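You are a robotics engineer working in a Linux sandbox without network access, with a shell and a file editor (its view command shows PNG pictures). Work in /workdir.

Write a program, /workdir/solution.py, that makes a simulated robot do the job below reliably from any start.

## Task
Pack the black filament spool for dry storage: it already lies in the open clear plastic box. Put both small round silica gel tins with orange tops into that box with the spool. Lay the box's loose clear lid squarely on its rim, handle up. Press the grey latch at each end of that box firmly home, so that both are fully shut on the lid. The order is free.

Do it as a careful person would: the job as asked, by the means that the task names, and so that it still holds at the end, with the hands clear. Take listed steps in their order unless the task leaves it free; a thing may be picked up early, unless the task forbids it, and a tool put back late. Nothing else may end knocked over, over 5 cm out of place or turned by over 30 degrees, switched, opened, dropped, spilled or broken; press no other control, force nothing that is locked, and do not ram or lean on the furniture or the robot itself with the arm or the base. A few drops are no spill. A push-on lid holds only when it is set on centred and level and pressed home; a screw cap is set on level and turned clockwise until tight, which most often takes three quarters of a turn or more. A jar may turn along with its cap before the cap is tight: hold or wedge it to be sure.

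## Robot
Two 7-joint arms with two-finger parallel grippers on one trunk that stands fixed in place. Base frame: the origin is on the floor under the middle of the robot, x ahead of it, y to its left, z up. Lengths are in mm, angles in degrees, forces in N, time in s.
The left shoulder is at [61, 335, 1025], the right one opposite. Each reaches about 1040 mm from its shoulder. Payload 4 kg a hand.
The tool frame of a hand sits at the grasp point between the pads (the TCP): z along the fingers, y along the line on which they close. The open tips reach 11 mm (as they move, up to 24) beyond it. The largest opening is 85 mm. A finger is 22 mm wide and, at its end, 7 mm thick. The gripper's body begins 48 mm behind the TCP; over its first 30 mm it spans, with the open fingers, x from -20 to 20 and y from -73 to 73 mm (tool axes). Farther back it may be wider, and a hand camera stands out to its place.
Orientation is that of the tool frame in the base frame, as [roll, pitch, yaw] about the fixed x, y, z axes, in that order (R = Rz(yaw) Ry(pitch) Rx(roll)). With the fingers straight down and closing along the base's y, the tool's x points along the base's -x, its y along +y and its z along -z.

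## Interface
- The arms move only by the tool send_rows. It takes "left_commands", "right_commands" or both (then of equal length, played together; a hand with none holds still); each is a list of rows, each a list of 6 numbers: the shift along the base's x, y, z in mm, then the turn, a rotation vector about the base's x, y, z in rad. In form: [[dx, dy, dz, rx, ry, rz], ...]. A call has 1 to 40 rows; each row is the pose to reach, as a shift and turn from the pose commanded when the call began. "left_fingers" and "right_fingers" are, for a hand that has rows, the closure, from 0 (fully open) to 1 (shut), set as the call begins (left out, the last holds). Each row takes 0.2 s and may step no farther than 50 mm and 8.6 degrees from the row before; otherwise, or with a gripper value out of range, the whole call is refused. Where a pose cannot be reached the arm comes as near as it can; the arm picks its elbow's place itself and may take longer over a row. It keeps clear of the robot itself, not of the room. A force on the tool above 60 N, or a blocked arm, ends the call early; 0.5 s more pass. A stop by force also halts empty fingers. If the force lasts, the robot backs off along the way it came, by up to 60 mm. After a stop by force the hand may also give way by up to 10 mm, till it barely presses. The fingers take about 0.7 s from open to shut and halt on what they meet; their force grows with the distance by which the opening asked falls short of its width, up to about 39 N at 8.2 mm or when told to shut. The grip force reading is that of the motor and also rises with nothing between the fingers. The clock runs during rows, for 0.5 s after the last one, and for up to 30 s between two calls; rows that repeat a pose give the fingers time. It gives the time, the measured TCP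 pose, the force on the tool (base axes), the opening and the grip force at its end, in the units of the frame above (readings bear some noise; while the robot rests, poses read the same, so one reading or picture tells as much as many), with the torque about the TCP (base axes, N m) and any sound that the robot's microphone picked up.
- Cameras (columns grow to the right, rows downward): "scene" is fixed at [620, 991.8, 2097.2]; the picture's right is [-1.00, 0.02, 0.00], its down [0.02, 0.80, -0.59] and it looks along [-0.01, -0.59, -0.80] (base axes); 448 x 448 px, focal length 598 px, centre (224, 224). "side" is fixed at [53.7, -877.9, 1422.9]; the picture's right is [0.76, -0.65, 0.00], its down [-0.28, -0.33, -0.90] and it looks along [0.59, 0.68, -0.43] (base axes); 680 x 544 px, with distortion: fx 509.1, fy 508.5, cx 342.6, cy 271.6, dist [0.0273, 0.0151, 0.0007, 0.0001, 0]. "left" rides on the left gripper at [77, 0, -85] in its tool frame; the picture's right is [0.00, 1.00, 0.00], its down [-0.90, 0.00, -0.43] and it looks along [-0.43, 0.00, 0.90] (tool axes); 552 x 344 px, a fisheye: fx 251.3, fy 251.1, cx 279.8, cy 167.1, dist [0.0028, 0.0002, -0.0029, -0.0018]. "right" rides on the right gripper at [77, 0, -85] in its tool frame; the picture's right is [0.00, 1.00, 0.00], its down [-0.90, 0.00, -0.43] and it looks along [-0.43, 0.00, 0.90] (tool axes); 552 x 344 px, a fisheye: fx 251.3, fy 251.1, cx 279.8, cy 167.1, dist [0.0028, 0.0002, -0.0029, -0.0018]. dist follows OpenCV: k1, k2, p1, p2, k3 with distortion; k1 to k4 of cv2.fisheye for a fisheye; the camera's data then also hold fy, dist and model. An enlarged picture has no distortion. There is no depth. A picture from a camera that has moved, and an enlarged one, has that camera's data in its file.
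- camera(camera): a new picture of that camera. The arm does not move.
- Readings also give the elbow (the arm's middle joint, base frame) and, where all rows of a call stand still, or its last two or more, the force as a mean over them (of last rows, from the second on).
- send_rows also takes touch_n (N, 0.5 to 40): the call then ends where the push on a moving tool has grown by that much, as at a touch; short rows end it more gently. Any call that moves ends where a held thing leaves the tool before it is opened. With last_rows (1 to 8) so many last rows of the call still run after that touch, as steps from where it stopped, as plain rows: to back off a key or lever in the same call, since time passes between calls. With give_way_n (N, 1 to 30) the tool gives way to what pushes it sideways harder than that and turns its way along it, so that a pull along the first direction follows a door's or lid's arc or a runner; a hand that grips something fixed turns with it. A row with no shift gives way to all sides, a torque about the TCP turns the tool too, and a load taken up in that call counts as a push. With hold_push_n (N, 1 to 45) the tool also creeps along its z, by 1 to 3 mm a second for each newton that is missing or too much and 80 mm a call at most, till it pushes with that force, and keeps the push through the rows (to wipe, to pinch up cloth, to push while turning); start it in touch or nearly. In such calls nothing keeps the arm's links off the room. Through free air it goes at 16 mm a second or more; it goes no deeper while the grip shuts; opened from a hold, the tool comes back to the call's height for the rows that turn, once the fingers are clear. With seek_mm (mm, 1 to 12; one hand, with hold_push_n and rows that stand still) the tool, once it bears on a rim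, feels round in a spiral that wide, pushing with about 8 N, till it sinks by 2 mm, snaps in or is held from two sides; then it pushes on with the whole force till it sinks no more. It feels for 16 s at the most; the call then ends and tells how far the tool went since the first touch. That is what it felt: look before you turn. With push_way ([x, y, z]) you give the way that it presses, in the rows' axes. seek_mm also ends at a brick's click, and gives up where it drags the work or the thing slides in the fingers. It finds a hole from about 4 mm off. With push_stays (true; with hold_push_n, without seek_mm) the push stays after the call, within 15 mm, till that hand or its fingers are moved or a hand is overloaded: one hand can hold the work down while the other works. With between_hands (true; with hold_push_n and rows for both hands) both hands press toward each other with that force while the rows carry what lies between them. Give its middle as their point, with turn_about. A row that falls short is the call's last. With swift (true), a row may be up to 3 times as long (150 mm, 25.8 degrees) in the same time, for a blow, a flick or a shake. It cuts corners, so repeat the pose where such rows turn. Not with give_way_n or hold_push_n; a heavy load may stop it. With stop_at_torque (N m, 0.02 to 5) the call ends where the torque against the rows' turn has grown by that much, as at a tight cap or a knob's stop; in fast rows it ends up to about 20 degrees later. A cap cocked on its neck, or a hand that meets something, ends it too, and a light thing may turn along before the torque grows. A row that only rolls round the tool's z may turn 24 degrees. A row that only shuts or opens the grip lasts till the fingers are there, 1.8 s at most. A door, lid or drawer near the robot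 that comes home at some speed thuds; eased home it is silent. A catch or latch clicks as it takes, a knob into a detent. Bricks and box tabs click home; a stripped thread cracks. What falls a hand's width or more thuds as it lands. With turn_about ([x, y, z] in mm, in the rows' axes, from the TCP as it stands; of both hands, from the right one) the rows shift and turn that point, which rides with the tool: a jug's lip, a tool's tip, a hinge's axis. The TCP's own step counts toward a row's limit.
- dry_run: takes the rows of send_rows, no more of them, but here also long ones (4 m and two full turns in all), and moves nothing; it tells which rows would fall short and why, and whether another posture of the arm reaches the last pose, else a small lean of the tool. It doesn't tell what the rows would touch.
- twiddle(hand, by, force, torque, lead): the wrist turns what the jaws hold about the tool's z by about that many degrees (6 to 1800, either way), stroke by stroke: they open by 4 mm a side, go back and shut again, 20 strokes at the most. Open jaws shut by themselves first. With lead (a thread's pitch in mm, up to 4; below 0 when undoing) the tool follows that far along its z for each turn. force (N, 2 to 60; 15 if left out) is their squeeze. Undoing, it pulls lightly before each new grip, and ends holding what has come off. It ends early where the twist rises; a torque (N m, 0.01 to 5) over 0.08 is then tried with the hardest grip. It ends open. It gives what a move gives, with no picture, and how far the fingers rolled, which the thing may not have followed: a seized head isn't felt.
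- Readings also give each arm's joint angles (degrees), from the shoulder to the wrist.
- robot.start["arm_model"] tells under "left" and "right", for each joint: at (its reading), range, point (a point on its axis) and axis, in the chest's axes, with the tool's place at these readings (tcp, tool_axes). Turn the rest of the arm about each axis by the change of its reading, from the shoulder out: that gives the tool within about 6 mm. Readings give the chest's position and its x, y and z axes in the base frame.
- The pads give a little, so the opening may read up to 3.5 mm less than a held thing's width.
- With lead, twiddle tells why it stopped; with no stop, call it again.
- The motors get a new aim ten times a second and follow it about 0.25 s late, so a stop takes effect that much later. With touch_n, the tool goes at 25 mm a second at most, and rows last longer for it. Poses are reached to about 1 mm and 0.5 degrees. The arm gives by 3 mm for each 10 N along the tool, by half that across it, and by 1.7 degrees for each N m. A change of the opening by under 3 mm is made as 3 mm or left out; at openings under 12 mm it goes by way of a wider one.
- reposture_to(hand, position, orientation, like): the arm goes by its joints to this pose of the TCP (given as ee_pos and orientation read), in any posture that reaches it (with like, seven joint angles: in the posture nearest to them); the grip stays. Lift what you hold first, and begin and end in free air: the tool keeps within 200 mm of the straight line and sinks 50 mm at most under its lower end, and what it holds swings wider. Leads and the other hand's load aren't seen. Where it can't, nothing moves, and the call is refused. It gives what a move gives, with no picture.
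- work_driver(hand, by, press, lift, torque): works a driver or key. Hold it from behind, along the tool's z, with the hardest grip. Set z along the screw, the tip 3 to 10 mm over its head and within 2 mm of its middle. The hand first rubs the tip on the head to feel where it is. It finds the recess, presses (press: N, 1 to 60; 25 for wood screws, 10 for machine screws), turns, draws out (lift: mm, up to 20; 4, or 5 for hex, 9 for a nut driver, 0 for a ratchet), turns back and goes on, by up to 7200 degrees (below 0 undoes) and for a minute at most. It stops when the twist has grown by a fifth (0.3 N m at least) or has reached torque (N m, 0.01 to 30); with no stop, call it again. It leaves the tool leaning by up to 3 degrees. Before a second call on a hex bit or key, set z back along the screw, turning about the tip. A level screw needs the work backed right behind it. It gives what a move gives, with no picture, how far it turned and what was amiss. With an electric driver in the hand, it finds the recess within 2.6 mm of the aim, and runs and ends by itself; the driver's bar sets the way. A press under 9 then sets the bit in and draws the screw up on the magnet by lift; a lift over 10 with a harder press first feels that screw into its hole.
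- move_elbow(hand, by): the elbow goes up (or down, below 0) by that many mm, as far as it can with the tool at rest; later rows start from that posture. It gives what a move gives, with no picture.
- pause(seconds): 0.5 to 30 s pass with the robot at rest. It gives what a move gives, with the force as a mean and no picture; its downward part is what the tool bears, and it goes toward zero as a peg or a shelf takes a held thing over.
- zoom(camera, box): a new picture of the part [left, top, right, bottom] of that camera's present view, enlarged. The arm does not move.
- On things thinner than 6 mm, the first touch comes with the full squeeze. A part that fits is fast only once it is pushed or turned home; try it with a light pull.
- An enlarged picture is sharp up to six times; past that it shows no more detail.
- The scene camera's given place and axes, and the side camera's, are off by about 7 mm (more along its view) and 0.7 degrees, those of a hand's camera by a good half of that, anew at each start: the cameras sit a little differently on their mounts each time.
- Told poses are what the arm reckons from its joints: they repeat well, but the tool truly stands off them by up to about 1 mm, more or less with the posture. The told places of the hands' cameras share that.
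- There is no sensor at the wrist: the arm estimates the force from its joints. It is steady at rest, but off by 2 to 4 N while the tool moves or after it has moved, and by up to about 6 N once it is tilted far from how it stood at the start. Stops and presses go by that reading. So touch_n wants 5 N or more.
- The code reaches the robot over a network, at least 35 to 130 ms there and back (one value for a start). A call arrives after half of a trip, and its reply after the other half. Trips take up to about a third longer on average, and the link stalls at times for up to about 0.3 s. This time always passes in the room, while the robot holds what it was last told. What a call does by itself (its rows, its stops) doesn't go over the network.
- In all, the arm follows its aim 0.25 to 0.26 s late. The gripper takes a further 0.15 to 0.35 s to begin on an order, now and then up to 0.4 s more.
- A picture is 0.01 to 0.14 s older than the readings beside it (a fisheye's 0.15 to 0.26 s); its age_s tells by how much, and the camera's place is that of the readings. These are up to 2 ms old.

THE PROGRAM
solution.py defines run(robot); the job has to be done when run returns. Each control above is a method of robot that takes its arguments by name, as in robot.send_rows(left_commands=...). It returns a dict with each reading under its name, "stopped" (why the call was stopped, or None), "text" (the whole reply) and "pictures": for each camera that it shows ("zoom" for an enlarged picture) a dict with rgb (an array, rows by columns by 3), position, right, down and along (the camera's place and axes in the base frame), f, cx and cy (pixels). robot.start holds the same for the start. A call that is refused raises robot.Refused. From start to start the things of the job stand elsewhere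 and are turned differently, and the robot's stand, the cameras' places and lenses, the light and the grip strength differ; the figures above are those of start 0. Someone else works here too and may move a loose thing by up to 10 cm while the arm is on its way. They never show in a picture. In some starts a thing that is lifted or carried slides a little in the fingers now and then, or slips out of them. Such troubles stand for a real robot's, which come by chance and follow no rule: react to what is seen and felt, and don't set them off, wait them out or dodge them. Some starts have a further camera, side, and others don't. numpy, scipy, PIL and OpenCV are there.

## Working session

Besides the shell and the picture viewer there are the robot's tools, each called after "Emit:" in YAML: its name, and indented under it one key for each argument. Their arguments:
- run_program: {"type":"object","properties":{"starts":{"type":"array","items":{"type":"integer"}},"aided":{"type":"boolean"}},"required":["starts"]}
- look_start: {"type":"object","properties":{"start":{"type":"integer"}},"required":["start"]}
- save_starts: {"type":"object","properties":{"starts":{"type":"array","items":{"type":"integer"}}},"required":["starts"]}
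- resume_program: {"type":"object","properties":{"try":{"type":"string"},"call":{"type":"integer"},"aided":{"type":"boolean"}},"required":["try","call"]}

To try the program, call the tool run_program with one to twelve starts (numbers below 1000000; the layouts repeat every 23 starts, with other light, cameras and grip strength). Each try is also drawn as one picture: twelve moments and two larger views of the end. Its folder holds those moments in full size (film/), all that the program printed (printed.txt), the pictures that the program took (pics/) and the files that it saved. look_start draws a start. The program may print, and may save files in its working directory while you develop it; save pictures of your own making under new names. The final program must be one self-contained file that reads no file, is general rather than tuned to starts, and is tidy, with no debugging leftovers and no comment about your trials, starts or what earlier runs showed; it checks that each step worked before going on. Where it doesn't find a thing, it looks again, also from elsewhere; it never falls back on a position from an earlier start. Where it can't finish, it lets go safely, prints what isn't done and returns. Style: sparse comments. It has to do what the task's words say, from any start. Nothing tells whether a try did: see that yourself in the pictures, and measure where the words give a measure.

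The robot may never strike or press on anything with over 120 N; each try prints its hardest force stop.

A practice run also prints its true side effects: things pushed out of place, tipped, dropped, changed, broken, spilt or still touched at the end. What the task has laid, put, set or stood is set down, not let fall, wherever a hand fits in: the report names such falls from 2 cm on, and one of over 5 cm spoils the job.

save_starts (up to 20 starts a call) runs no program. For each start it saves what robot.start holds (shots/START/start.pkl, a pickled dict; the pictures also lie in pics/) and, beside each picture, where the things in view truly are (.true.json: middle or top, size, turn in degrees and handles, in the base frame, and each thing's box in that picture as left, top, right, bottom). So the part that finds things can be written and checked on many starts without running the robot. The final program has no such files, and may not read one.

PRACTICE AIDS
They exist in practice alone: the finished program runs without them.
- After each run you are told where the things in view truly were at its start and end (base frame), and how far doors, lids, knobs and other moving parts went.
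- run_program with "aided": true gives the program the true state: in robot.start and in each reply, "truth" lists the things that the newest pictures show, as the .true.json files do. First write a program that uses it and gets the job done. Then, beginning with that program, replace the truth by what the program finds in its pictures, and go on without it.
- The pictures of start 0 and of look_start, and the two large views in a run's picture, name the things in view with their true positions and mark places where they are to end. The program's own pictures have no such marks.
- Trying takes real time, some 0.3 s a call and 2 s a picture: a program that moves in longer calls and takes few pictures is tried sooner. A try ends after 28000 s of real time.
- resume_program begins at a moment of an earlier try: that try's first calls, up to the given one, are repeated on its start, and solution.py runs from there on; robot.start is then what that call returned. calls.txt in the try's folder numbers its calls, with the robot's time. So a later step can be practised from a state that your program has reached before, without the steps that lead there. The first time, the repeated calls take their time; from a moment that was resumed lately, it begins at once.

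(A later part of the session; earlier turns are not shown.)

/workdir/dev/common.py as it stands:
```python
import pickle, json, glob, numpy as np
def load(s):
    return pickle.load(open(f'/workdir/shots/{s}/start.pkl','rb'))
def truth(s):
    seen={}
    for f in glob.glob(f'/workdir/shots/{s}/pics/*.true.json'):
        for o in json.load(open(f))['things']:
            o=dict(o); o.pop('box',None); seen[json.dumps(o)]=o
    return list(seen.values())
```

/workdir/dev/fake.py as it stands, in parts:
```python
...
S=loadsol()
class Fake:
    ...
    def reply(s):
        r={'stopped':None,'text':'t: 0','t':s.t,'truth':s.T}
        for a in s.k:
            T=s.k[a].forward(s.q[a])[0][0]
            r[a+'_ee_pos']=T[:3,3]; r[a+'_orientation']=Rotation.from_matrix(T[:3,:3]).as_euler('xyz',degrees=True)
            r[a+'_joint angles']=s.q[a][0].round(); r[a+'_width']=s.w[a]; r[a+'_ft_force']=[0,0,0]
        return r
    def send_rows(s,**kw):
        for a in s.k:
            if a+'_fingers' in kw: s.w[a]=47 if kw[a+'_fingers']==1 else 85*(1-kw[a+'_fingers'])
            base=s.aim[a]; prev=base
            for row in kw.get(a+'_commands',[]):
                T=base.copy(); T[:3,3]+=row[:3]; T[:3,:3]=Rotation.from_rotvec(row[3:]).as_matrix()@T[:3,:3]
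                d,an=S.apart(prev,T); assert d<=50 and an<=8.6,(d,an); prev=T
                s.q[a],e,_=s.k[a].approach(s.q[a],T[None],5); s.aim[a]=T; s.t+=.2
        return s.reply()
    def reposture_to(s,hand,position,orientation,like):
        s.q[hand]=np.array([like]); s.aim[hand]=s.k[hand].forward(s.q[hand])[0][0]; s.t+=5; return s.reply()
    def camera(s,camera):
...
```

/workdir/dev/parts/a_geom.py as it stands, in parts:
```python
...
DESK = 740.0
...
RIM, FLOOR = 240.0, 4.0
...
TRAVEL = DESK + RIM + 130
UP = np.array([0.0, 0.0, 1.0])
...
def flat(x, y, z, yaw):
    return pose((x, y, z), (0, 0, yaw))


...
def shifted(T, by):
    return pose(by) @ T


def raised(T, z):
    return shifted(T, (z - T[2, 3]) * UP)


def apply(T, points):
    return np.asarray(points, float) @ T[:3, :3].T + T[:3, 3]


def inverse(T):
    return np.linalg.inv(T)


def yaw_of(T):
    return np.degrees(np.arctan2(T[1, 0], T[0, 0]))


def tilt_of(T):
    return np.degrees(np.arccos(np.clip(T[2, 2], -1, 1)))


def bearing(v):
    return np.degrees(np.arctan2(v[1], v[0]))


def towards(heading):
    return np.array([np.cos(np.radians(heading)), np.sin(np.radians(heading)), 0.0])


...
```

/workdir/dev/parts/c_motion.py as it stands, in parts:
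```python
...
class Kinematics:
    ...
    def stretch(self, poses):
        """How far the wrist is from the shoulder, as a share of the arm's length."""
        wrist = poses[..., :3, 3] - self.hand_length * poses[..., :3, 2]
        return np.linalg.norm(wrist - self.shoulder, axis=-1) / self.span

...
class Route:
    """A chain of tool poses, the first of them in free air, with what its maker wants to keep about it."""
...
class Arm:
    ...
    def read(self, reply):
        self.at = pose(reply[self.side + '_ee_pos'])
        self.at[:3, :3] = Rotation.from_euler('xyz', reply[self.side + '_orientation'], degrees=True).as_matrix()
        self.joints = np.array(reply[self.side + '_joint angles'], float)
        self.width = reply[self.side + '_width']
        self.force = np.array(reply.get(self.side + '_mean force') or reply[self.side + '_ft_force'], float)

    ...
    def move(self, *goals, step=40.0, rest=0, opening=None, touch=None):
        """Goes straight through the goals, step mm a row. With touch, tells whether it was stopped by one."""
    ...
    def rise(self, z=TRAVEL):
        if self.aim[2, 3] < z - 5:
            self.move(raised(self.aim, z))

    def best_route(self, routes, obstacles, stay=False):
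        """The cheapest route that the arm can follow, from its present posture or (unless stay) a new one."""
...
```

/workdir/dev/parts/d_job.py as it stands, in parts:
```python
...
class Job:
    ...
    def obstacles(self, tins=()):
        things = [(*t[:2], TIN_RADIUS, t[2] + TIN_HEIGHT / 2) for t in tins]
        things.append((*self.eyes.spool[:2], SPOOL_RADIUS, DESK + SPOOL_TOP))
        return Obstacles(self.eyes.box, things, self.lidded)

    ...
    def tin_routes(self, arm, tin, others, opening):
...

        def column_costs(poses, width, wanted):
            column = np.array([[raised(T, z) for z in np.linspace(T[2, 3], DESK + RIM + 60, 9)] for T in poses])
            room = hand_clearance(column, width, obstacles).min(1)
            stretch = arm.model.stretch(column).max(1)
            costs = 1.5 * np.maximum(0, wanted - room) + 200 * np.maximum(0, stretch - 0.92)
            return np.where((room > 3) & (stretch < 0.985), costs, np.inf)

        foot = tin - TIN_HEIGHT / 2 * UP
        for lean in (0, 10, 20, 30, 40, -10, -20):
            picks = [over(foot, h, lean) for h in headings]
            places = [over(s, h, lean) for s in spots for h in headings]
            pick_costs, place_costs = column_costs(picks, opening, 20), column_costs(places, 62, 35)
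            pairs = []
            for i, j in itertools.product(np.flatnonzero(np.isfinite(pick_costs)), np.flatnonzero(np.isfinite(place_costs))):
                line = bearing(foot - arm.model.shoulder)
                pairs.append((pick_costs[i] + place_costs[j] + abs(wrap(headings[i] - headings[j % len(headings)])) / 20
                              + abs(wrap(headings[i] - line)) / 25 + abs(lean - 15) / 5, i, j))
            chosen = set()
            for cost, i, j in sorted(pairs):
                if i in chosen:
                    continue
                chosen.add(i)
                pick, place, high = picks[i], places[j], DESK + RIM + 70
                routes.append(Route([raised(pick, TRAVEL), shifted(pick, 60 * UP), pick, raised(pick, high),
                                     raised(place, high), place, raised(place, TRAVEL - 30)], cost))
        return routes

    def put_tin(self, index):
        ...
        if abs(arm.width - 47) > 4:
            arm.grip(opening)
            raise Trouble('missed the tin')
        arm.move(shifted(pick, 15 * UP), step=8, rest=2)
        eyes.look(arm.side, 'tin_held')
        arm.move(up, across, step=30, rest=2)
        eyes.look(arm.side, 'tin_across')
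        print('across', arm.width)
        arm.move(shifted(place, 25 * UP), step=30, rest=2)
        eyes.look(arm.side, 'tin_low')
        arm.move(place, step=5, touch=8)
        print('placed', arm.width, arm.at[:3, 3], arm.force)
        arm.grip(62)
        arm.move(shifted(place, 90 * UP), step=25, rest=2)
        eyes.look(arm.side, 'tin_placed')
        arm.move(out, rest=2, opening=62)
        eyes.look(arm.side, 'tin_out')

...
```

View /workdir/dev/m.png

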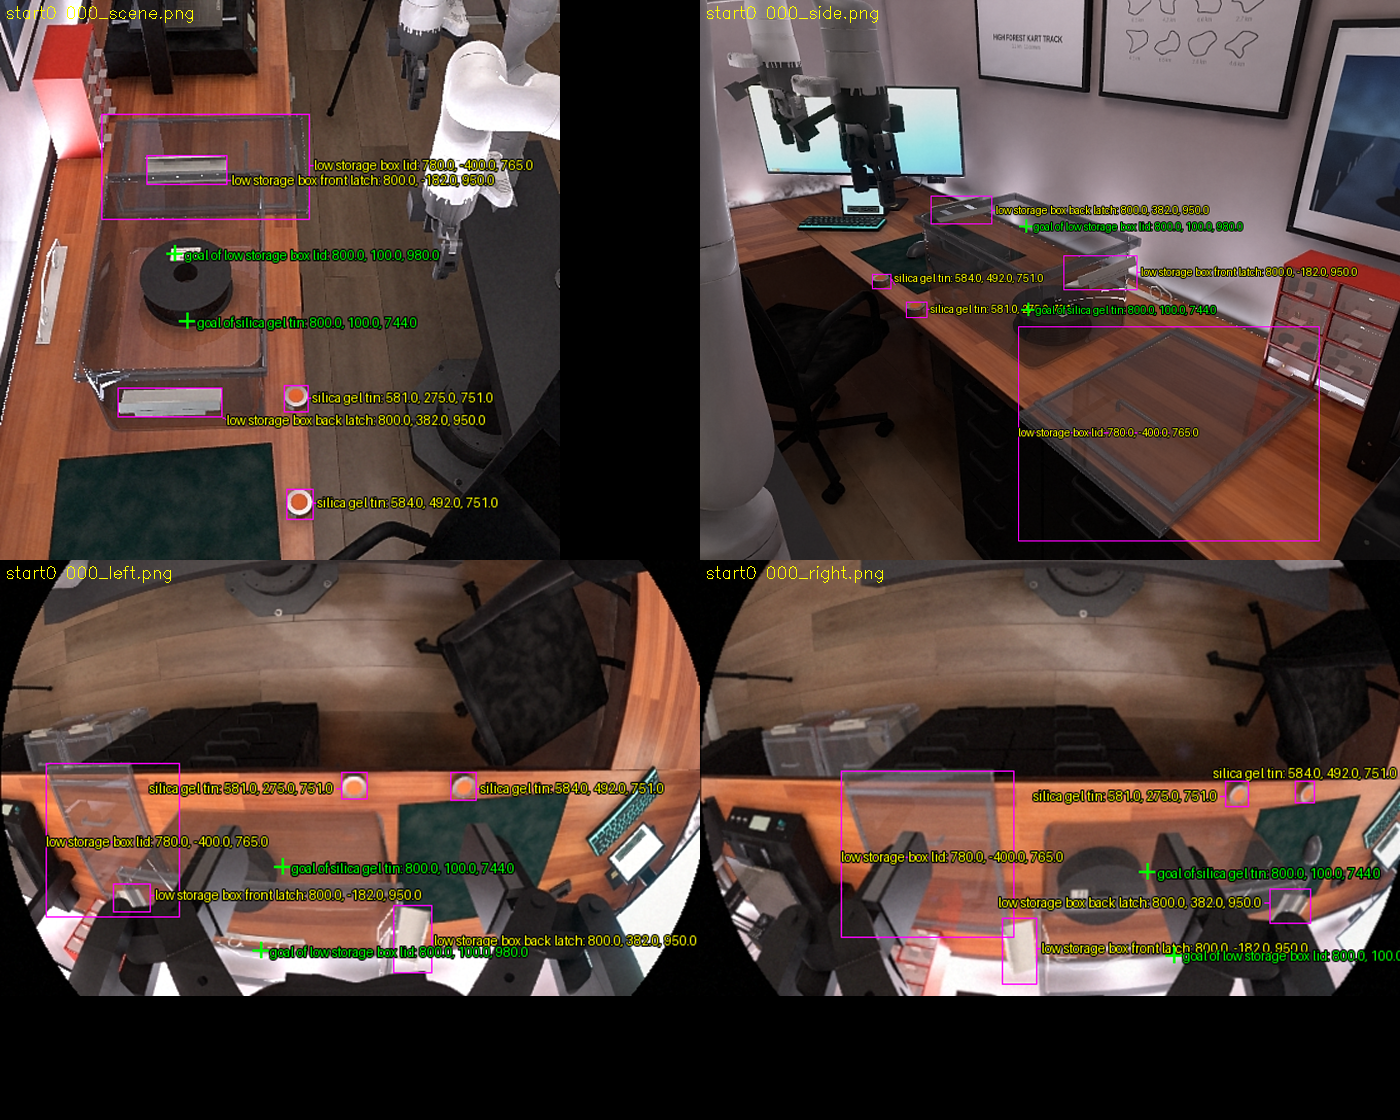

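```bash
cd /workdir/dev; cat > t_tin.py <<'E'
import sys, numpy as np, time
from fake import *
np.set_printoptions(suppress=True,precision=2,linewidth=160)
f=Fake(int(sys.argv[1])); J=S.Job(f)
print(J.eyes.tins, J.eyes.spool, J.eyes.box[:3,3])
for arm in J.arms:
    t=time.time(); rs=J.tin_routes(arm,J.eyes.tins[0],J.eyes.tins[1:],76); print(arm.side,len(rs),time.time()-t)
    for r in sorted(rs,key=lambda r:r.cost)[:8]:
        print(round(r.cost,1),arm.model.stretch(r.poses),r.poses[[2,5],:3,3].round().tolist(),[round(S.yaw_of(T)) for T in r.poses[[2,5]]],round(180-S.tilt_of(r.poses[2])))
    print(arm.best_route(rs,J.obstacles(J.eyes.tins[1:])))
E
python3 t_tin.py 0
```

```text
[array([584., 492., 751.]), array([581., 275., 751.])] [810.  -8. 775.] [800. 100. 740.]
left 76 0.6551206111907959
17.0 [0.74 0.58 0.57 0.69 0.99 0.91 1.01] [[578.0, 494.0, 768.0], [869.0, 202.0, 772.0]] [-15, -15] 30
17.2 [0.72 0.55 0.54 0.67 0.99 0.91 1.01] [[578.0, 492.0, 768.0], [869.0, 202.0, 772.0]] [0, -15] 30
17.3 [0.71 0.53 0.52 0.66 0.99 0.91 1.01] [[578.0, 490.0, 768.0], [869.0, 202.0, 772.0]] [15, -15] 30
18.4 [0.78 0.62 0.61 0.73 0.99 0.91 1.01] [[579.0, 495.0, 768.0], [869.0, 202.0, 772.0]] [-30, -15] 30
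18.5 [0.72 0.54 0.53 0.67 0.99 0.91 1.01] [[579.0, 489.0, 768.0], [869.0, 202.0, 772.0]] [30, -15] 30
19.7 [0.82 0.67 0.67 0.78 0.99 0.91 1.01] [[580.0, 496.0, 768.0], [869.0, 202.0, 772.0]] [-45, -15] 30
19.9 [0.74 0.57 0.56 0.69 0.99 0.91 1.01] [[580.0, 488.0, 768.0], [869.0, 202.0, 772.0]] [45, -15] 30
21.1 [0.87 0.73 0.72 0.83 0.99 0.91 1.01] [[581.0, 497.0, 768.0], [869.0, 202.0, 772.0]] [-60, -15] 30
None
right 0 0.6280689239501953
None
```

```bash
cd /workdir/dev; python3 - <<'E'
import re
p='parts/a_geom.py'; s=open(p).read()
s=s.replace('''def apply(T, points):''','''def drawn_back(T, z):
    """The tool pose drawn back along its fingers to that height."""
    return shifted(T, T[:3, 2] * (z - T[2, 3]) / T[2, 2])


def apply(T, points):''')
open(p,'w').write(s)
p='parts/d_job.py'; s=open(p).read()
s=s.replace('''        def column_costs(poses, width, wanted):
            column = np.array([[raised(T, z) for z in np.linspace(T[2, 3], DESK + RIM + 60, 9)] for T in poses])''','''        def column_costs(poses, way, width, wanted):
            column = np.array([[way(T, z) for z in np.linspace(T[2, 3], TRAVEL - 30, 10)] for T in poses])''')
s=s.replace("column_costs(picks, opening, 20), column_costs(places, 62, 35)","column_costs(picks, raised, opening, 20), column_costs(places, drawn_back, 62, 35)")
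s=s.replace('''routes.append(Route([raised(pick, TRAVEL), shifted(pick, 60 * UP), pick, raised(pick, high),
                                     raised(place, high), place, raised(place, TRAVEL - 30)], cost))''','''routes.append(Route([raised(pick, TRAVEL - 30), shifted(pick, 60 * UP), pick, raised(pick, high),
                                     drawn_back(place, high), place, drawn_back(place, TRAVEL - 30)], cost))''')
s=s.replace("arm.move(shifted(place, 25 * UP), step=30, rest=2)","arm.move(drawn_back(place, place[2, 3] + 25), step=30, rest=2)")
s=s.replace("arm.move(shifted(place, 90 * UP), step=25, rest=2)","arm.move(drawn_back(place, place[2, 3] + 90), step=25, rest=2)")
open(p,'w').write(s)
p='parts/c_motion.py'; s=open(p).read()
s=s.replace('''        if self.aim[2, 3] < z - 5:
            self.move(raised(self.aim, z))''','''        """Goes up to that height, and towards the shoulder as far as the arm's length asks."""
        if self.aim[2, 3] < z - 5:
            goal = raised(self.aim, z)
            back = towards(bearing(self.model.shoulder - goal[:3, 3]))
            goals = [shifted(goal, d * back) for d in range(0, 300, 20)]
            self.move(next((T for T in goals if self.model.stretch(T) < 0.97), goal))''')
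open(p,'w').write(s)
E
cd ..; cat dev/parts/{a_geom,b_aided,c_motion,d_job}.py > solution.py; cd dev; python3 t_tin.py 0;  python3 fake.py 0 2>&1 | grep -v '^look'
```

```text
[array([584., 492., 751.]), array([581., 275., 751.])] [810.  -8. 775.] [800. 100. 740.]
left 113 0.6852235794067383
11.3 [0.76 0.61 0.6  0.74 0.96 0.95 0.97] [[580.0, 490.0, 768.0], [821.0, 198.0, 772.0]] [30, 30] 20
11.6 [0.76 0.61 0.6  0.73 0.96 0.95 0.97] [[580.0, 491.0, 768.0], [821.0, 198.0, 772.0]] [15, 30] 20
12.3 [0.69 0.54 0.53 0.67 0.92 0.96 0.93] [[579.0, 489.0, 768.0], [870.0, 197.0, 772.0]] [30, 30] 30
12.6 [0.68 0.53 0.52 0.66 0.92 0.96 0.93] [[578.0, 490.0, 768.0], [870.0, 197.0, 772.0]] [15, 30] 30
12.6 [0.77 0.63 0.62 0.75 0.96 0.95 0.97] [[581.0, 489.0, 768.0], [821.0, 198.0, 772.0]] [45, 30] 20
12.9 [0.76 0.61 0.6  0.74 0.96 0.95 0.97] [[580.0, 492.0, 768.0], [821.0, 198.0, 772.0]] [0, 30] 20
13.7 [0.71 0.57 0.56 0.69 0.92 0.96 0.93] [[580.0, 488.0, 768.0], [870.0, 197.0, 772.0]] [45, 30] 30
14.0 [0.69 0.55 0.54 0.67 0.92 0.96 0.93] [[578.0, 492.0, 768.0], [870.0, 197.0, 772.0]] [0, 30] 30
<sol.Route object at 0x7ff50227e740>
right 0 0.6551153659820557
None
===== 0
view left [ 702.  289. 1191.] 18.64650952229539 True [-11.  36.  18.  54. -64.  90.  87.]
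view left [ 654.   25. 1231.] 11.61431850567374 False [ 55.  46.  55.  23.  -6.  94. -50.]
view left [ 697.  133. 1259.] 6.650849363426367 False [ 25.  36.  33.  24. -27.  93.   7.]
tin route left 19.924353215437606 None [([580.0, 490.0, 768.0], 30, 20), ([821.0, 198.0, 772.0], 30, 20)]
grip 47 [580.45 489.95 767.85] [0. 0. 0.]
across 47
placed 47 [821.45 197.95 771.85] [0. 0. 0.]
tin route left 37.59792472881461 [ 22.58  13.98   4.16  91.71  25.58  56.34 -59.67] [([576.0, 272.0, 768.0], 30, 30), ([870.0, 197.0, 772.0], 30, 30)]
grip 47 [575.8  272.   768.04] [0. 0. 0.]
across 47
placed 47 [869.8  197.   772.04] [0. 0. 0.]
view right [ 594.  153. 1191.] 12.0 False [ 64.  48.  10.  30.  43.  85. -70.]
view right [ 747. -106. 1191.] 16.993318574499295 False [-11.  55. -57.  25.  -0.  83.  60.]
view right [ 659.   17. 1231.] 8.042885657525773 False [ 16.  27. -28.  54.  19.  60.  -9.]
view right [ 732. -396. 1116.] 0.0 False [-11.  42. -17.  36.  13.  86.  -4.]
view right [ 677. -471. 1098.] 7.204059004512795 False [-42.  37. -38.  58.  -0.  71.  49.]
lid route right 57.28215916716185 None 40 0 [[620.0, -441.0, 1090.0], [680.0, -441.0, 838.0], [680.0, -441.0, 783.0], [680.0, -441.0, 805.0], [660.0, -451.0, 805.0], [660.0, -451.0, 1063.0], [651.0, -276.0, 1063.0], [841.0, 0.0, 1063.0], [841.0, 0.0, 1011.0]]
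at pick [-0.  0. -0.] [0. 0. 0.]
grip 47 [-0.  0. -0.] [0. 0. 0.]
  tool [ 680.   -440.7   805.46] 47
  tool [ 840.7    -0.   1063.46] 47
TROUBLE the right arm stopped short: out of reach
Traceback (most recent call last):
  File "/workdir/solution.py", line 769, in attempt
    return step(*args)
  File "/workdir/solution.py", line 679, in put_lid
    arm.move(shifted(seat, 22 * UP), step=8, rest=2)
    ~~~~~~~~^^^^^^^^^^^^^^^^^^^^^^^^^^^^^^^^^^^^^^^^
  File "/workdir/solution.py", line 332, in move
    raise Trouble(f"the {self.side} arm stopped short: {reply['stopped'] or 'out of reach'}")
sol.Trouble: the right arm stopped short: out of reach

During handling of the above exception, another exception occurred:

Traceback (most recent call last):
  File "/workdir/dev/fake.py", line 36, in <module>
    t=time.time(); f=Fake(int(n)); print('=====',n); S.run(f); print('cpu',time.time()-t,'robot',f.t)
                                                     ~~~~~^^^
  File "/workdir/solution.py", line 794, in run
    Job(robot).run()
    ~~~~~~~~~~~~~~^^
  File "/workdir/solution.py", line 780, in run
    self.attempt(self.put_lid)
    ~~~~~~~~~~~~^^^^^^^^^^^^^^
  File "/workdir/solution.py", line 773, in attempt
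    arm.rise()
    ~~~~~~~~^^
  File "/workdir/solution.py", line 345, in rise
    self.move(next((T for T in goals if self.model.stretch(T) < 0.97), goal))
    ~~~~~~~~~^^^^^^^^^^^^^^^^^^^^^^^^^^^^^^^^^^^^^^^^^^^^^^^^^^^^^^^^^^^^^^^^
  File "/workdir/solution.py", line 332, in move
    raise Trouble(f"the {self.side} arm stopped short: {reply['stopped'] or 'out of reach'}")
sol.Trouble: the right arm stopped short: out of reach
```

```bash
cd /workdir/dev; python3 - <<'E'
p='fake.py'; s=open(p).read()
s=s.replace("""            if a+'_fingers' in kw: s.w[a]=47 if kw[a+'_fingers']==1 else 85*(1-kw[a+'_fingers'])
""","""            if a+'_fingers' in kw:
                s.w[a]=85*(1-kw[a+'_fingers'])
                if kw[a+'_fingers']<1: s.held.pop(a,None)
                else:
                    for o in s.T:
                        P=S.flat(*o.get('centre',[0,0,0]),o.get('yaw',0))
                        if o['name']=='silica gel tin' and np.linalg.norm(P[:3,3]-s.aim[a][:3,3])<30: s.w[a]=47; s.held[a]=(o,S.inverse(s.aim[a])@P)
                        if o['name']=='low storage box lid' and np.linalg.norm(S.apply(P,[0,-100,18])-s.aim[a][:3,3])<55: s.w[a]=10; s.held[a]=(o,S.inverse(s.aim[a])@P)
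""")
s=s.replace("""        return s.reply()
    def reposture_to""","""            if a in s.held:
                o,G=s.held[a]; P=s.aim[a]@G; o['centre']=P[:3,3].round(1).tolist(); o['yaw']=round(S.yaw_of(P),1)
        return s.reply()
    def reposture_to""")
s=s.replace("s.t=0\n","s.t=0; s.held={}\n")
open(p,'w').write(s)
E
python3 fake.py 0 4 8 13 2>&1 | grep -v '^look\|press\|^across\|^grip\|^placed'
```

```text
===== 0
view left [ 702.  289. 1191.] 18.64650952229539 True [-11.  36.  18.  54. -64.  90.  87.]
view left [ 654.   25. 1231.] 11.61431850567374 False [ 55.  46.  55.  23.  -6.  94. -50.]
view left [ 697.  133. 1259.] 6.650849363426367 False [ 25.  36.  33.  24. -27.  93.   7.]
tin route left 19.924353215437606 None [([580.0, 490.0, 768.0], 30, 20), ([821.0, 198.0, 772.0], 30, 20)]
tin route left 45.49632484878232 None [([576.0, 278.0, 768.0], -30, 30), ([871.0, 154.0, 772.0], -45, 30)]
view right [ 594.  153. 1191.] 12.0 False [ 64.  48.  10.  30.  43.  85. -70.]
view right [ 747. -106. 1191.] 16.993318574499295 False [-11.  55. -57.  25.  -0.  83.  60.]
view right [ 659.   17. 1231.] 8.042885657525773 False [ 16.  27. -28.  54.  19.  60.  -9.]
view right [ 732. -396. 1116.] 0.0 False [-11.  42. -17.  36.  13.  86.  -4.]
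view right [ 677. -471. 1098.] 7.204059004512795 False [-42.  37. -38.  58.  -0.  71.  49.]
lid route right 57.28215916716185 None 40 0 [[620.0, -441.0, 1090.0], [680.0, -441.0, 838.0], [680.0, -441.0, 783.0], [680.0, -441.0, 805.0], [660.0, -451.0, 805.0], [660.0, -451.0, 1063.0], [651.0, -276.0, 1063.0], [841.0, 0.0, 1063.0], [841.0, 0.0, 1011.0]]
at pick [-0.  0. -0.] [0. 0. 0.]
  tool [ 680.   -440.7   805.46] 10
  tool [ 840.7    -0.   1063.46] 10
seat [-0. -0. -1.] [0. 0. 0.]
view right [ 659.   17. 1231.] 8.0 False [ 12.  29. -36.  54.  25.  61. -12.]
latch route left 1 22.517074938669666 (52, 62, 0, np.float64(18.983697528479397)) None
  joints [-19.  54.  26.  77. -93.  73. 121.] [ 381.  447. 1270.]
latch route right -1 19.511788590950253 (-42, 72, 0, np.float64(30.566040162862578)) [ 10.26  48.38  53.13  82.11  69.06 -88.75 -68.64]
  joints [  8.  62.  47.  88.  60. -91. -52.] [ 431. -285. 1218.]
  arc [-0.  0.  0.] [0. 0. 0.]
  arc [-0.  0.  0.] [0. 0. 0.]
cpu 4.7692646980285645 robot 149.2
===== 4
view left [ 391.  598. 1259.] 11.81019637465098 True [-106.   20.  -73.   64.   -4.   92.   52.]
view left [ 467.  474. 1201.] 11.147280547108537 False [-135.  -47.  -59.   77.  -39.   93.  -13.]
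view left [ 399.  515. 1259.] 4.0 False [-116.  -21.  -50.   82.  -33.   86.   31.]
tin route left 22.838150644441136 None [([91.0, 659.0, 767.0], -45, 10), ([440.0, 585.0, 771.0], -45, 10)]
TROUBLE no way to reach a tin
TROUBLE no way to reach a tin
TROUBLE no way to reach a tin
view left [ 711.  219. 1098.] 4.0 False [ -5.  30. -27.  67.  19.  57. -12.]
view left [ 726.  135. 1098.] 4.0 False [ 24.  43.  -8.  40.  31.  81. -60.]
lid route left 15.69034090661874 [ 11.59  42.56  -2.74  46.   -17.95  62.09  36.17] 35 0 [[769.0, 73.0, 1090.0], [794.0, 97.0, 839.0], [794.0, 97.0, 784.0], [794.0, 97.0, 806.0], [792.0, 82.0, 806.0], [792.0, 82.0, 1064.0], [617.0, 268.0, 1064.0], [596.0, 526.0, 1064.0], [596.0, 526.0, 1012.0]]
at pick [-0.  0. -0.] [0. 0. 0.]
  tool [793.54  97.03 806.04] 10
  tool [ 595.97  525.54 1064.04] 10
seat [ 0.  0. -1.] [0. 0. 0.]
view left [ 399.  515. 1259.] 4.0 False [ 35. -16.  42.  84.  20.  80. -18.]
latch route left 1 37.628743037787885 (52, 62, 0, np.float64(18.983697528479453)) [-121.13   28.83  -23.2    94.58  -53.96   73.69  116.63]
  joints [-120.   43.  -23.  103.  -56.   60.  136.] [ -88.  574. 1334.]
latch route right -1 34.240039041667565 (-52, 72, -30, np.float64(17.117525707465852)) None
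  joints [ 28.  71.   9.  45. -93.  57. 108.] [ 414. -148. 1161.]
  arc [-0. -0.  0.] [0. 0. 0.]
  arc [ 0. -0. -0.] [0. 0. 0.]
cpu 6.325890064239502 robot 117.00000000000098
===== 8
view left [ 668.  292. 1231.] 14.991159105038486 True [-18.  32.  -6.  43. -36.  91.  68.]
view left [ 608.   68. 1231.] 8.0 False [ 50.  31.  14.  46.  31.  88. -66.]
view left [ 645.  178. 1259.] 4.0 False [14. 22. -1. 46.  0. 82.  1.]
tin route left 4.127070382651658 None [([528.0, 496.0, 768.0], 60, 20), ([771.0, 248.0, 772.0], 30, 20)]
tin route left 24.252658727278245 None [([525.0, 427.0, 768.0], 30, 30), ([821.0, 296.0, 772.0], 45, 30)]
view right [ 540.  186. 1191.] 12.0 False [ 68.  45.   2.  36.  50.  85. -74.]
view right [ 714.  -60. 1191.] 14.076533424387776 False [-11.  54. -64.  32.   4.  80.  58.]
view right [ 616.   55. 1231.] 8.0 False [ 16.  26. -35.  57.  22.  60. -11.]
view right [ 652. -337. 1116.] 0.0 False [-14.  28. -24.  62.  14.  75.  -8.]
view right [ 663. -368. 1116.] 0.0 False [-25.  37. -36.  50.  10.  84.  38.]
lid route right 47.716910904247285 None 40 0 [[537.0, -371.0, 1090.0], [597.0, -371.0, 838.0], [597.0, -371.0, 783.0], [597.0, -371.0, 805.0], [577.0, -391.0, 805.0], [577.0, -391.0, 1063.0], [585.0, -232.0, 1063.0], [791.0, 50.0, 1063.0], [791.0, 50.0, 1011.0]]
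at pick [ 0. -0. -0.] [0. 0. 0.]
  tool [ 597.4  -370.63  805.46] 10
  tool [ 790.7    50.   1063.46] 10
seat [ 0. -0. -1.] [0. 0. 0.]
view right [ 616.   55. 1231.] 8.0 False [ 11.  29. -47.  57.  32.  62. -16.]
latch route left 1 28.331532780284206 (52, 62, 0, np.float64(18.983697528479397)) None
  joints [-35.  51.   8.  79. -79.  67. 124.] [ 325.  522. 1289.]
latch route right -1 16.932366231197964 (-30, 62, 0, np.float64(39.48096893168367)) [ -7.6   38.54  12.23  74.19 -74.58  71.76 105.62]
  joints [ -9.  49.   9.  83. -83.  66. 126.] [ 373. -385. 1300.]
  arc [0. 0. 0.] [0. 0. 0.]
  arc [0. 0. 0.] [0. 0. 0.]
cpu 4.6264355182647705 robot 149.39999999999998
===== 13
view left [ 668.  292. 1231.] 15.032043691496462 True [-18.  32.  -6.  44. -36.  91.  68.]
view left [ 608.   68. 1231.] 8.0 False [ 50.  31.  14.  46.  31.  88. -66.]
view left [ 645.  178. 1259.] 4.0 False [14. 22. -1. 46.  0. 82.  1.]
tin route left 4.12646037550485 None [([528.0, 496.0, 768.0], 60, 20), ([771.0, 248.0, 772.0], 30, 20)]
tin route left 24.26105339565155 None [([525.0, 427.0, 768.0], 30, 30), ([821.0, 296.0, 772.0], 45, 30)]
view right [ 540.  186. 1191.] 12.0 False [ 64.  45. -10.  36.  60.  88. -76.]
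view right [ 685.   -1. 1231.] 14.75 False [  3.  46. -55.  28.  16.  82.  35.]
view right [ 616.   55. 1231.] 8.0 False [ 14.  27. -40.  57.  26.  60. -13.]
view right [ 672. -330. 1116.] 0.0 False [-15.  32. -30.  56.  18.  78. -10.]
view right [ 683. -361. 1116.] 0.0 False [-24.  41. -42.  44.  16.  88.  36.]
drag 50 0 7.575461013642576
drag grip 10
lid route right 51.466973316544056 [-21.44  42.5  -11.89  49.93 -31.82  92.08  95.28] 40 0 [[654.0, -302.0, 1090.0], [774.0, -301.0, 838.0], [774.0, -301.0, 783.0], [774.0, -301.0, 805.0], [694.0, -332.0, 805.0], [694.0, -332.0, 1063.0], [683.0, -185.0, 1063.0], [791.0, 50.0, 1063.0], [791.0, 50.0, 1011.0]]
at pick [ 0.  0. -0.] [0. 0. 0.]
  tool [ 774.21 -301.29  805.46] 10
  tool [ 790.7    50.   1063.46] 10
seat [ 0.  0. -1.] [0. 0. 0.]
view right [ 616.   55. 1231.] 8.0 False [ 48.  23.  24.  59. -15.  59.   9.]
latch route left 1 28.269173041391756 (52, 62, 0, np.float64(18.983697528479397)) None
  joints [-35.  51.   7.  79. -79.  67. 124.] [ 325.  522. 1289.]
latch route right -1 10.807848717423871 (-30, 62, 0, np.float64(39.48096893168367)) None
  joints [-16.  50.  -3.  83. -76.  59. 125.] [ 368. -424. 1296.]
  arc [-0. -0.  0.] [0. 0. 0.]
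  arc [ 0.  0. -0.] [0. 0. 0.]
cpu 4.781373023986816 robot 162.39999999999927
```

Emit:
run_program:
  starts: [0]
  aided: true

```text
start 0: the program ran to its end; ended at 209 s after 118 calls; force stops 0; side effects: none; picture: runs/009_start0/film.png
truly, at the start (base frame, mm): silica gel tin middle [584.0, 492.0, 751.0], turned 89.0 degrees; low storage box top [800.0, 100.0, 744.0], turned 0.0 degrees; silica gel tin middle [581.0, 275.0, 751.0], turned 94.0 degrees; low storage box lid middle [780.0, -400.0, 765.0], turned -90.0 degrees; low storage box rim top [800.0, 100.0, 980.0], turned 0.0 degrees; low storage box front latch middle [800.0, -182.0, 950.0], turned to 70.0 degrees (shut 0.0, open 70.0); low storage box back latch middle [800.0, 382.0, 950.0], turned to 70.0 degrees (shut 0.0, open 70.0)
truly, at the end (base frame, mm): silica gel tin middle [825.0, 200.0, 755.0], turned 89.0 degrees; silica gel tin middle [876.0, 150.0, 755.0], turned 79.0 degrees; low storage box lid middle [800.0, 100.0, 993.0], turned 0.0 degrees; low storage box rim top [800.0, 99.0, 980.0], turned 0.0 degrees; low storage box front latch middle [800.0, -154.0, 972.0], turned to 0.0 degrees (shut 0.0, open 70.0); low storage box back latch middle [800.0, 353.0, 972.0], turned to 0.0 degrees (shut 0.0, open 70.0); mouse wheel middle [807.0, 638.0, 770.0], turned to 0.0 degrees (shut 0.0, open 360.0); mouse mat middle [825.0, 585.0, 741.0], turned -87.0 degrees; mouse middle [780.0, 625.0, 761.0], turned -65.0 degrees; shaft coupler middle [1066.0, -464.0, 949.0], turned -90.0 degrees; filament spool middle [810.0, -8.0, 775.0], turned 0.0 degrees; shaft coupler middle [1069.0, -498.0, 949.0], turned -107.0 degrees; bed spring middle [1064.0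, -461.0, 884.0], turned -97.0 degrees; low storage box middle [800.0, 99.0, 860.0], turned 0.0 degrees; bed spring middle [1063.0, -487.0, 884.0], turned -87.0 degrees; orange organiser top row left drawer middle [1104.0, -498.0, 948.0], slid to 0.0 (shut 0.0, open 80.0)
truly, parts that move: low storage box front latch turns from 0 (shut) to 70 (open) degrees: 70 at the start, 0 to 70 on the way, 0 at the end; low storage box back latch turns from 0 (shut) to 70 (open) degrees: 70 at the start, -0 to 70 on the way, 0 at the end; mouse wheel turns from 0 (shut) to 360 (open) degrees: 0 at the start, 0 to 0 on the way, 0 at the end; office chair seat turns from 0 (shut) to 360 (open) degrees: -0 at the start, -0 to -0 on the way, -0 at the end; left desk unit top drawer slides from 0 (shut) to 400 (open) mm: 0 at the start, 0 to 0 on the way, 0 at the end; left desk unit fourth drawer slides from 0 (shut) to 400 (open) mm: 0 at the start, 0 to 0 on the way, 0 at the end; left desk unit middle drawer slides from 0 (shut) to 400 (open) mm: 0 at the start, 0 to 0 on the way, 0 at the end; orange organiser top row left drawer slides from 0 (shut) to 80 (open) mm: 0 at the start, 0 to 0 on the way, 0 at the end
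   >> 167.5 None ['the left upper arm leant on something, up to 28 N']
look latch_near left box [800. 100.] 0.0 lid [800.0, 100.0, 993.0] 0.0 0 tins [[825.0, 200.0, 755.0], [875.0, 150.0, 755.0]] {-1: 70.0, 1: 70.0}
  joints [-15.8  54.9  31.6  77.5 -96.5  76.  121.3] [ 391.  430. 1264.]
latch route right -1 19.475788590950252 (-42, 72, 0, np.float64(30.566040162862578)) [ 10.26  48.38  53.13  82.11  69.06 -88.75 -68.64]
   >> 178.0 None ['the left upper arm leant on something, up to 7 N']
look latch_high right box [800. 100.] 0.0 lid [800.0, 100.0, 993.0] 0.0 0 tins [[825.0, 200.0, 755.0], [875.0, 150.0, 755.0]] {-1: 70.0, 1: 70.0}
   >> 180.1 None ['the left upper arm leant on something, up to 7 N']
look latch_near right box [800. 100.] 0.0 lid [800.0, 100.0, 993.0] 0.0 0 tins [[825.0, 200.0, 755.0], [875.0, 150.0, 755.0]] {-1: 70.0, 1: 70.0}
  joints [  6.2  61.   43.7  87.5  61.9 -88.6 -50.6] [ 429. -297. 1225.]
   >> 182.4 None ['the left upper arm leant on something, up to 6 N']
   >> 186.4 None ['heard: click']
  arc [ 0.04  1.09 -0.67] [ 1.32 -3.74 -3.55]
look latch_pressed left box [800. 100.] 0.0 lid [800.0, 100.0, 993.0] 0.0 0 tins [[825.0, 200.0, 755.0], [876.0, 150.0, 755.0]] {-1: 70.0, 1: -0.0}
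   >> 193.0 None ['heard: click']
  arc [-0.06 -0.12  0.19] [ 1.18  0.33 -0.44]
look latch_pressed right box [800. 100.] 0.0 lid [800.0, 100.0, 993.0] 0.0 0 tins [[825.0, 200.0, 755.0], [876.0, 150.0, 755.0]] {-1: 0.1, 1: -0.0}
  press [-1.6  0.6] [np.float64(-1.0), np.float64(1.9)] []
  press [-0.1  2.7] [np.float64(-0.8), np.float64(2.4)] []
  press [1.3 4.2] [np.float64(-0.3), np.float64(2.7)] []
  press [2.7 5.8] [np.float64(-0.2), np.float64(3.1)] []
  press [4.4 7.9] [np.float64(0.1), np.float64(3.2)] []
  press [5.9 9.8] [np.float64(0.5), np.float64(3.2)] []
  press [ 7.3 11.6] [np.float64(0.5), np.float64(3.2)] []
  press [ 9.2 13.5] [np.float64(0.5), np.float64(3.2)] []
look latch_shut left box [800.  99.] 0.0 lid [800.0, 100.0, 993.0] 0.0 0 tins [[825.0, 200.0, 755.0], [876.0, 150.0, 755.0]] {-1: 0.0, 1: 0.0}
look latch_shut_high left box [800.  99.] 0.0 lid [800.0, 100.0, 993.0] 0.0 0 tins [[825.0, 200.0, 755.0], [876.0, 150.0, 755.0]] {-1: 0.0, 1: 0.0}
look latch_shut right box [800.  99.] 0.0 lid [800.0, 100.0, 993.0] 0.0 0 tins [[825.0, 200.0, 755.0], [876.0, 150.0, 755.0]] {-1: 0.0, 1: 0.0}
look latch_shut_high right box [800.  99.] 0.0 lid [800.0, 100.0, 993.0] 0.0 0 tins [[825.0, 200.0, 755.0], [876.0, 150.0, 755.0]] {-1: 0.0, 1: 0.0}
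```

```bash
cd /workdir/dev; cat > t_tin.py <<'E'
import sys, numpy as np, time
from fake import *
np.set_printoptions(suppress=True,precision=2,linewidth=160)
f=Fake(int(sys.argv[1])); J=S.Job(f); k=int(sys.argv[2])
print(J.eyes.tins, J.eyes.spool, J.eyes.box[:3,3])
for arm in J.arms:
    t=time.time(); rs=J.tin_routes(arm,J.eyes.tins[k],[J.eyes.tins[1-k]],76); print(arm.side,len(rs),time.time()-t)
    for r in sorted(rs,key=lambda r:r.cost)[:12]:
        print(round(r.cost,1),arm.model.stretch(r.poses),r.poses[[2,5],:3,3].round().tolist(),[round(S.yaw_of(T)) for T in r.poses[[2,5]]],round(180-S.tilt_of(r.poses[2])))
    r=arm.best_route(rs,J.obstacles([J.eyes.tins[1-k]])); print(r and (r.cost,r.posture))
    print(arm.model.low,arm.model.high)
E
python3 t_tin.py 4 1
```

```text
[array([ 92., 658., 751.]), array([195., 559., 751.])] [578.44 496.7  775.  ] [495. 566. 740.]
left 22 0.7107470035552979
8.5 [0.47 0.19 0.17 0.43 0.61 0.59 0.63] [[193.0, 553.0, 768.0], [476.0, 684.0, 772.0]] [75, 75] 30
10.9 [0.46 0.17 0.14 0.42 0.61 0.59 0.63] [[192.0, 554.0, 768.0], [476.0, 684.0, 772.0]] [60, 75] 30
12.6 [0.51 0.27 0.25 0.47 0.61 0.59 0.63] [[189.0, 557.0, 768.0], [476.0, 684.0, 772.0]] [15, 75] 30
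12.8 [0.47 0.19 0.16 0.43 0.61 0.59 0.63] [[191.0, 555.0, 768.0], [476.0, 684.0, 772.0]] [45, 75] 30
13.1 [0.53 0.27 0.25 0.49 0.64 0.61 0.66] [[191.0, 557.0, 768.0], [474.0, 688.0, 772.0]] [-150, -150] 20
13.4 [0.48 0.22 0.2  0.45 0.61 0.59 0.63] [[190.0, 556.0, 768.0], [476.0, 684.0, 772.0]] [30, 75] 30
13.7 [0.52 0.25 0.22 0.48 0.63 0.61 0.65] [[192.0, 556.0, 768.0], [474.0, 687.0, 772.0]] [-135, -135] 20
14.1 [0.52 0.25 0.22 0.48 0.65 0.62 0.67] [[193.0, 555.0, 768.0], [475.0, 686.0, 772.0]] [-120, -120] 20
16.5 [0.54 0.3  0.28 0.51 0.64 0.61 0.66] [[191.0, 558.0, 768.0], [474.0, 688.0, 772.0]] [-165, -150] 20
16.8 [0.52 0.26 0.23 0.48 0.69 0.64 0.71] [[194.0, 555.0, 768.0], [476.0, 686.0, 772.0]] [-105, -105] 20
17.7 [0.41 0.1  0.09 0.37 0.86 0.67 0.89] [[191.0, 552.0, 767.0], [410.0, 683.0, 771.0]] [60, 120] 40
19.0 [0.41 0.12 0.11 0.37 0.86 0.67 0.89] [[190.0, 554.0, 767.0], [410.0, 683.0, 771.0]] [45, 120] 40
None
[-175. -126. -175.    2. -175. -117. -175.] [175. 126. 175. 145. 175. 117. 175.]
right 0 0.7034873962402344
None
[-175. -126. -175.    2. -175. -117. -175.] [175. 126. 175. 145. 175. 117. 175.]
```

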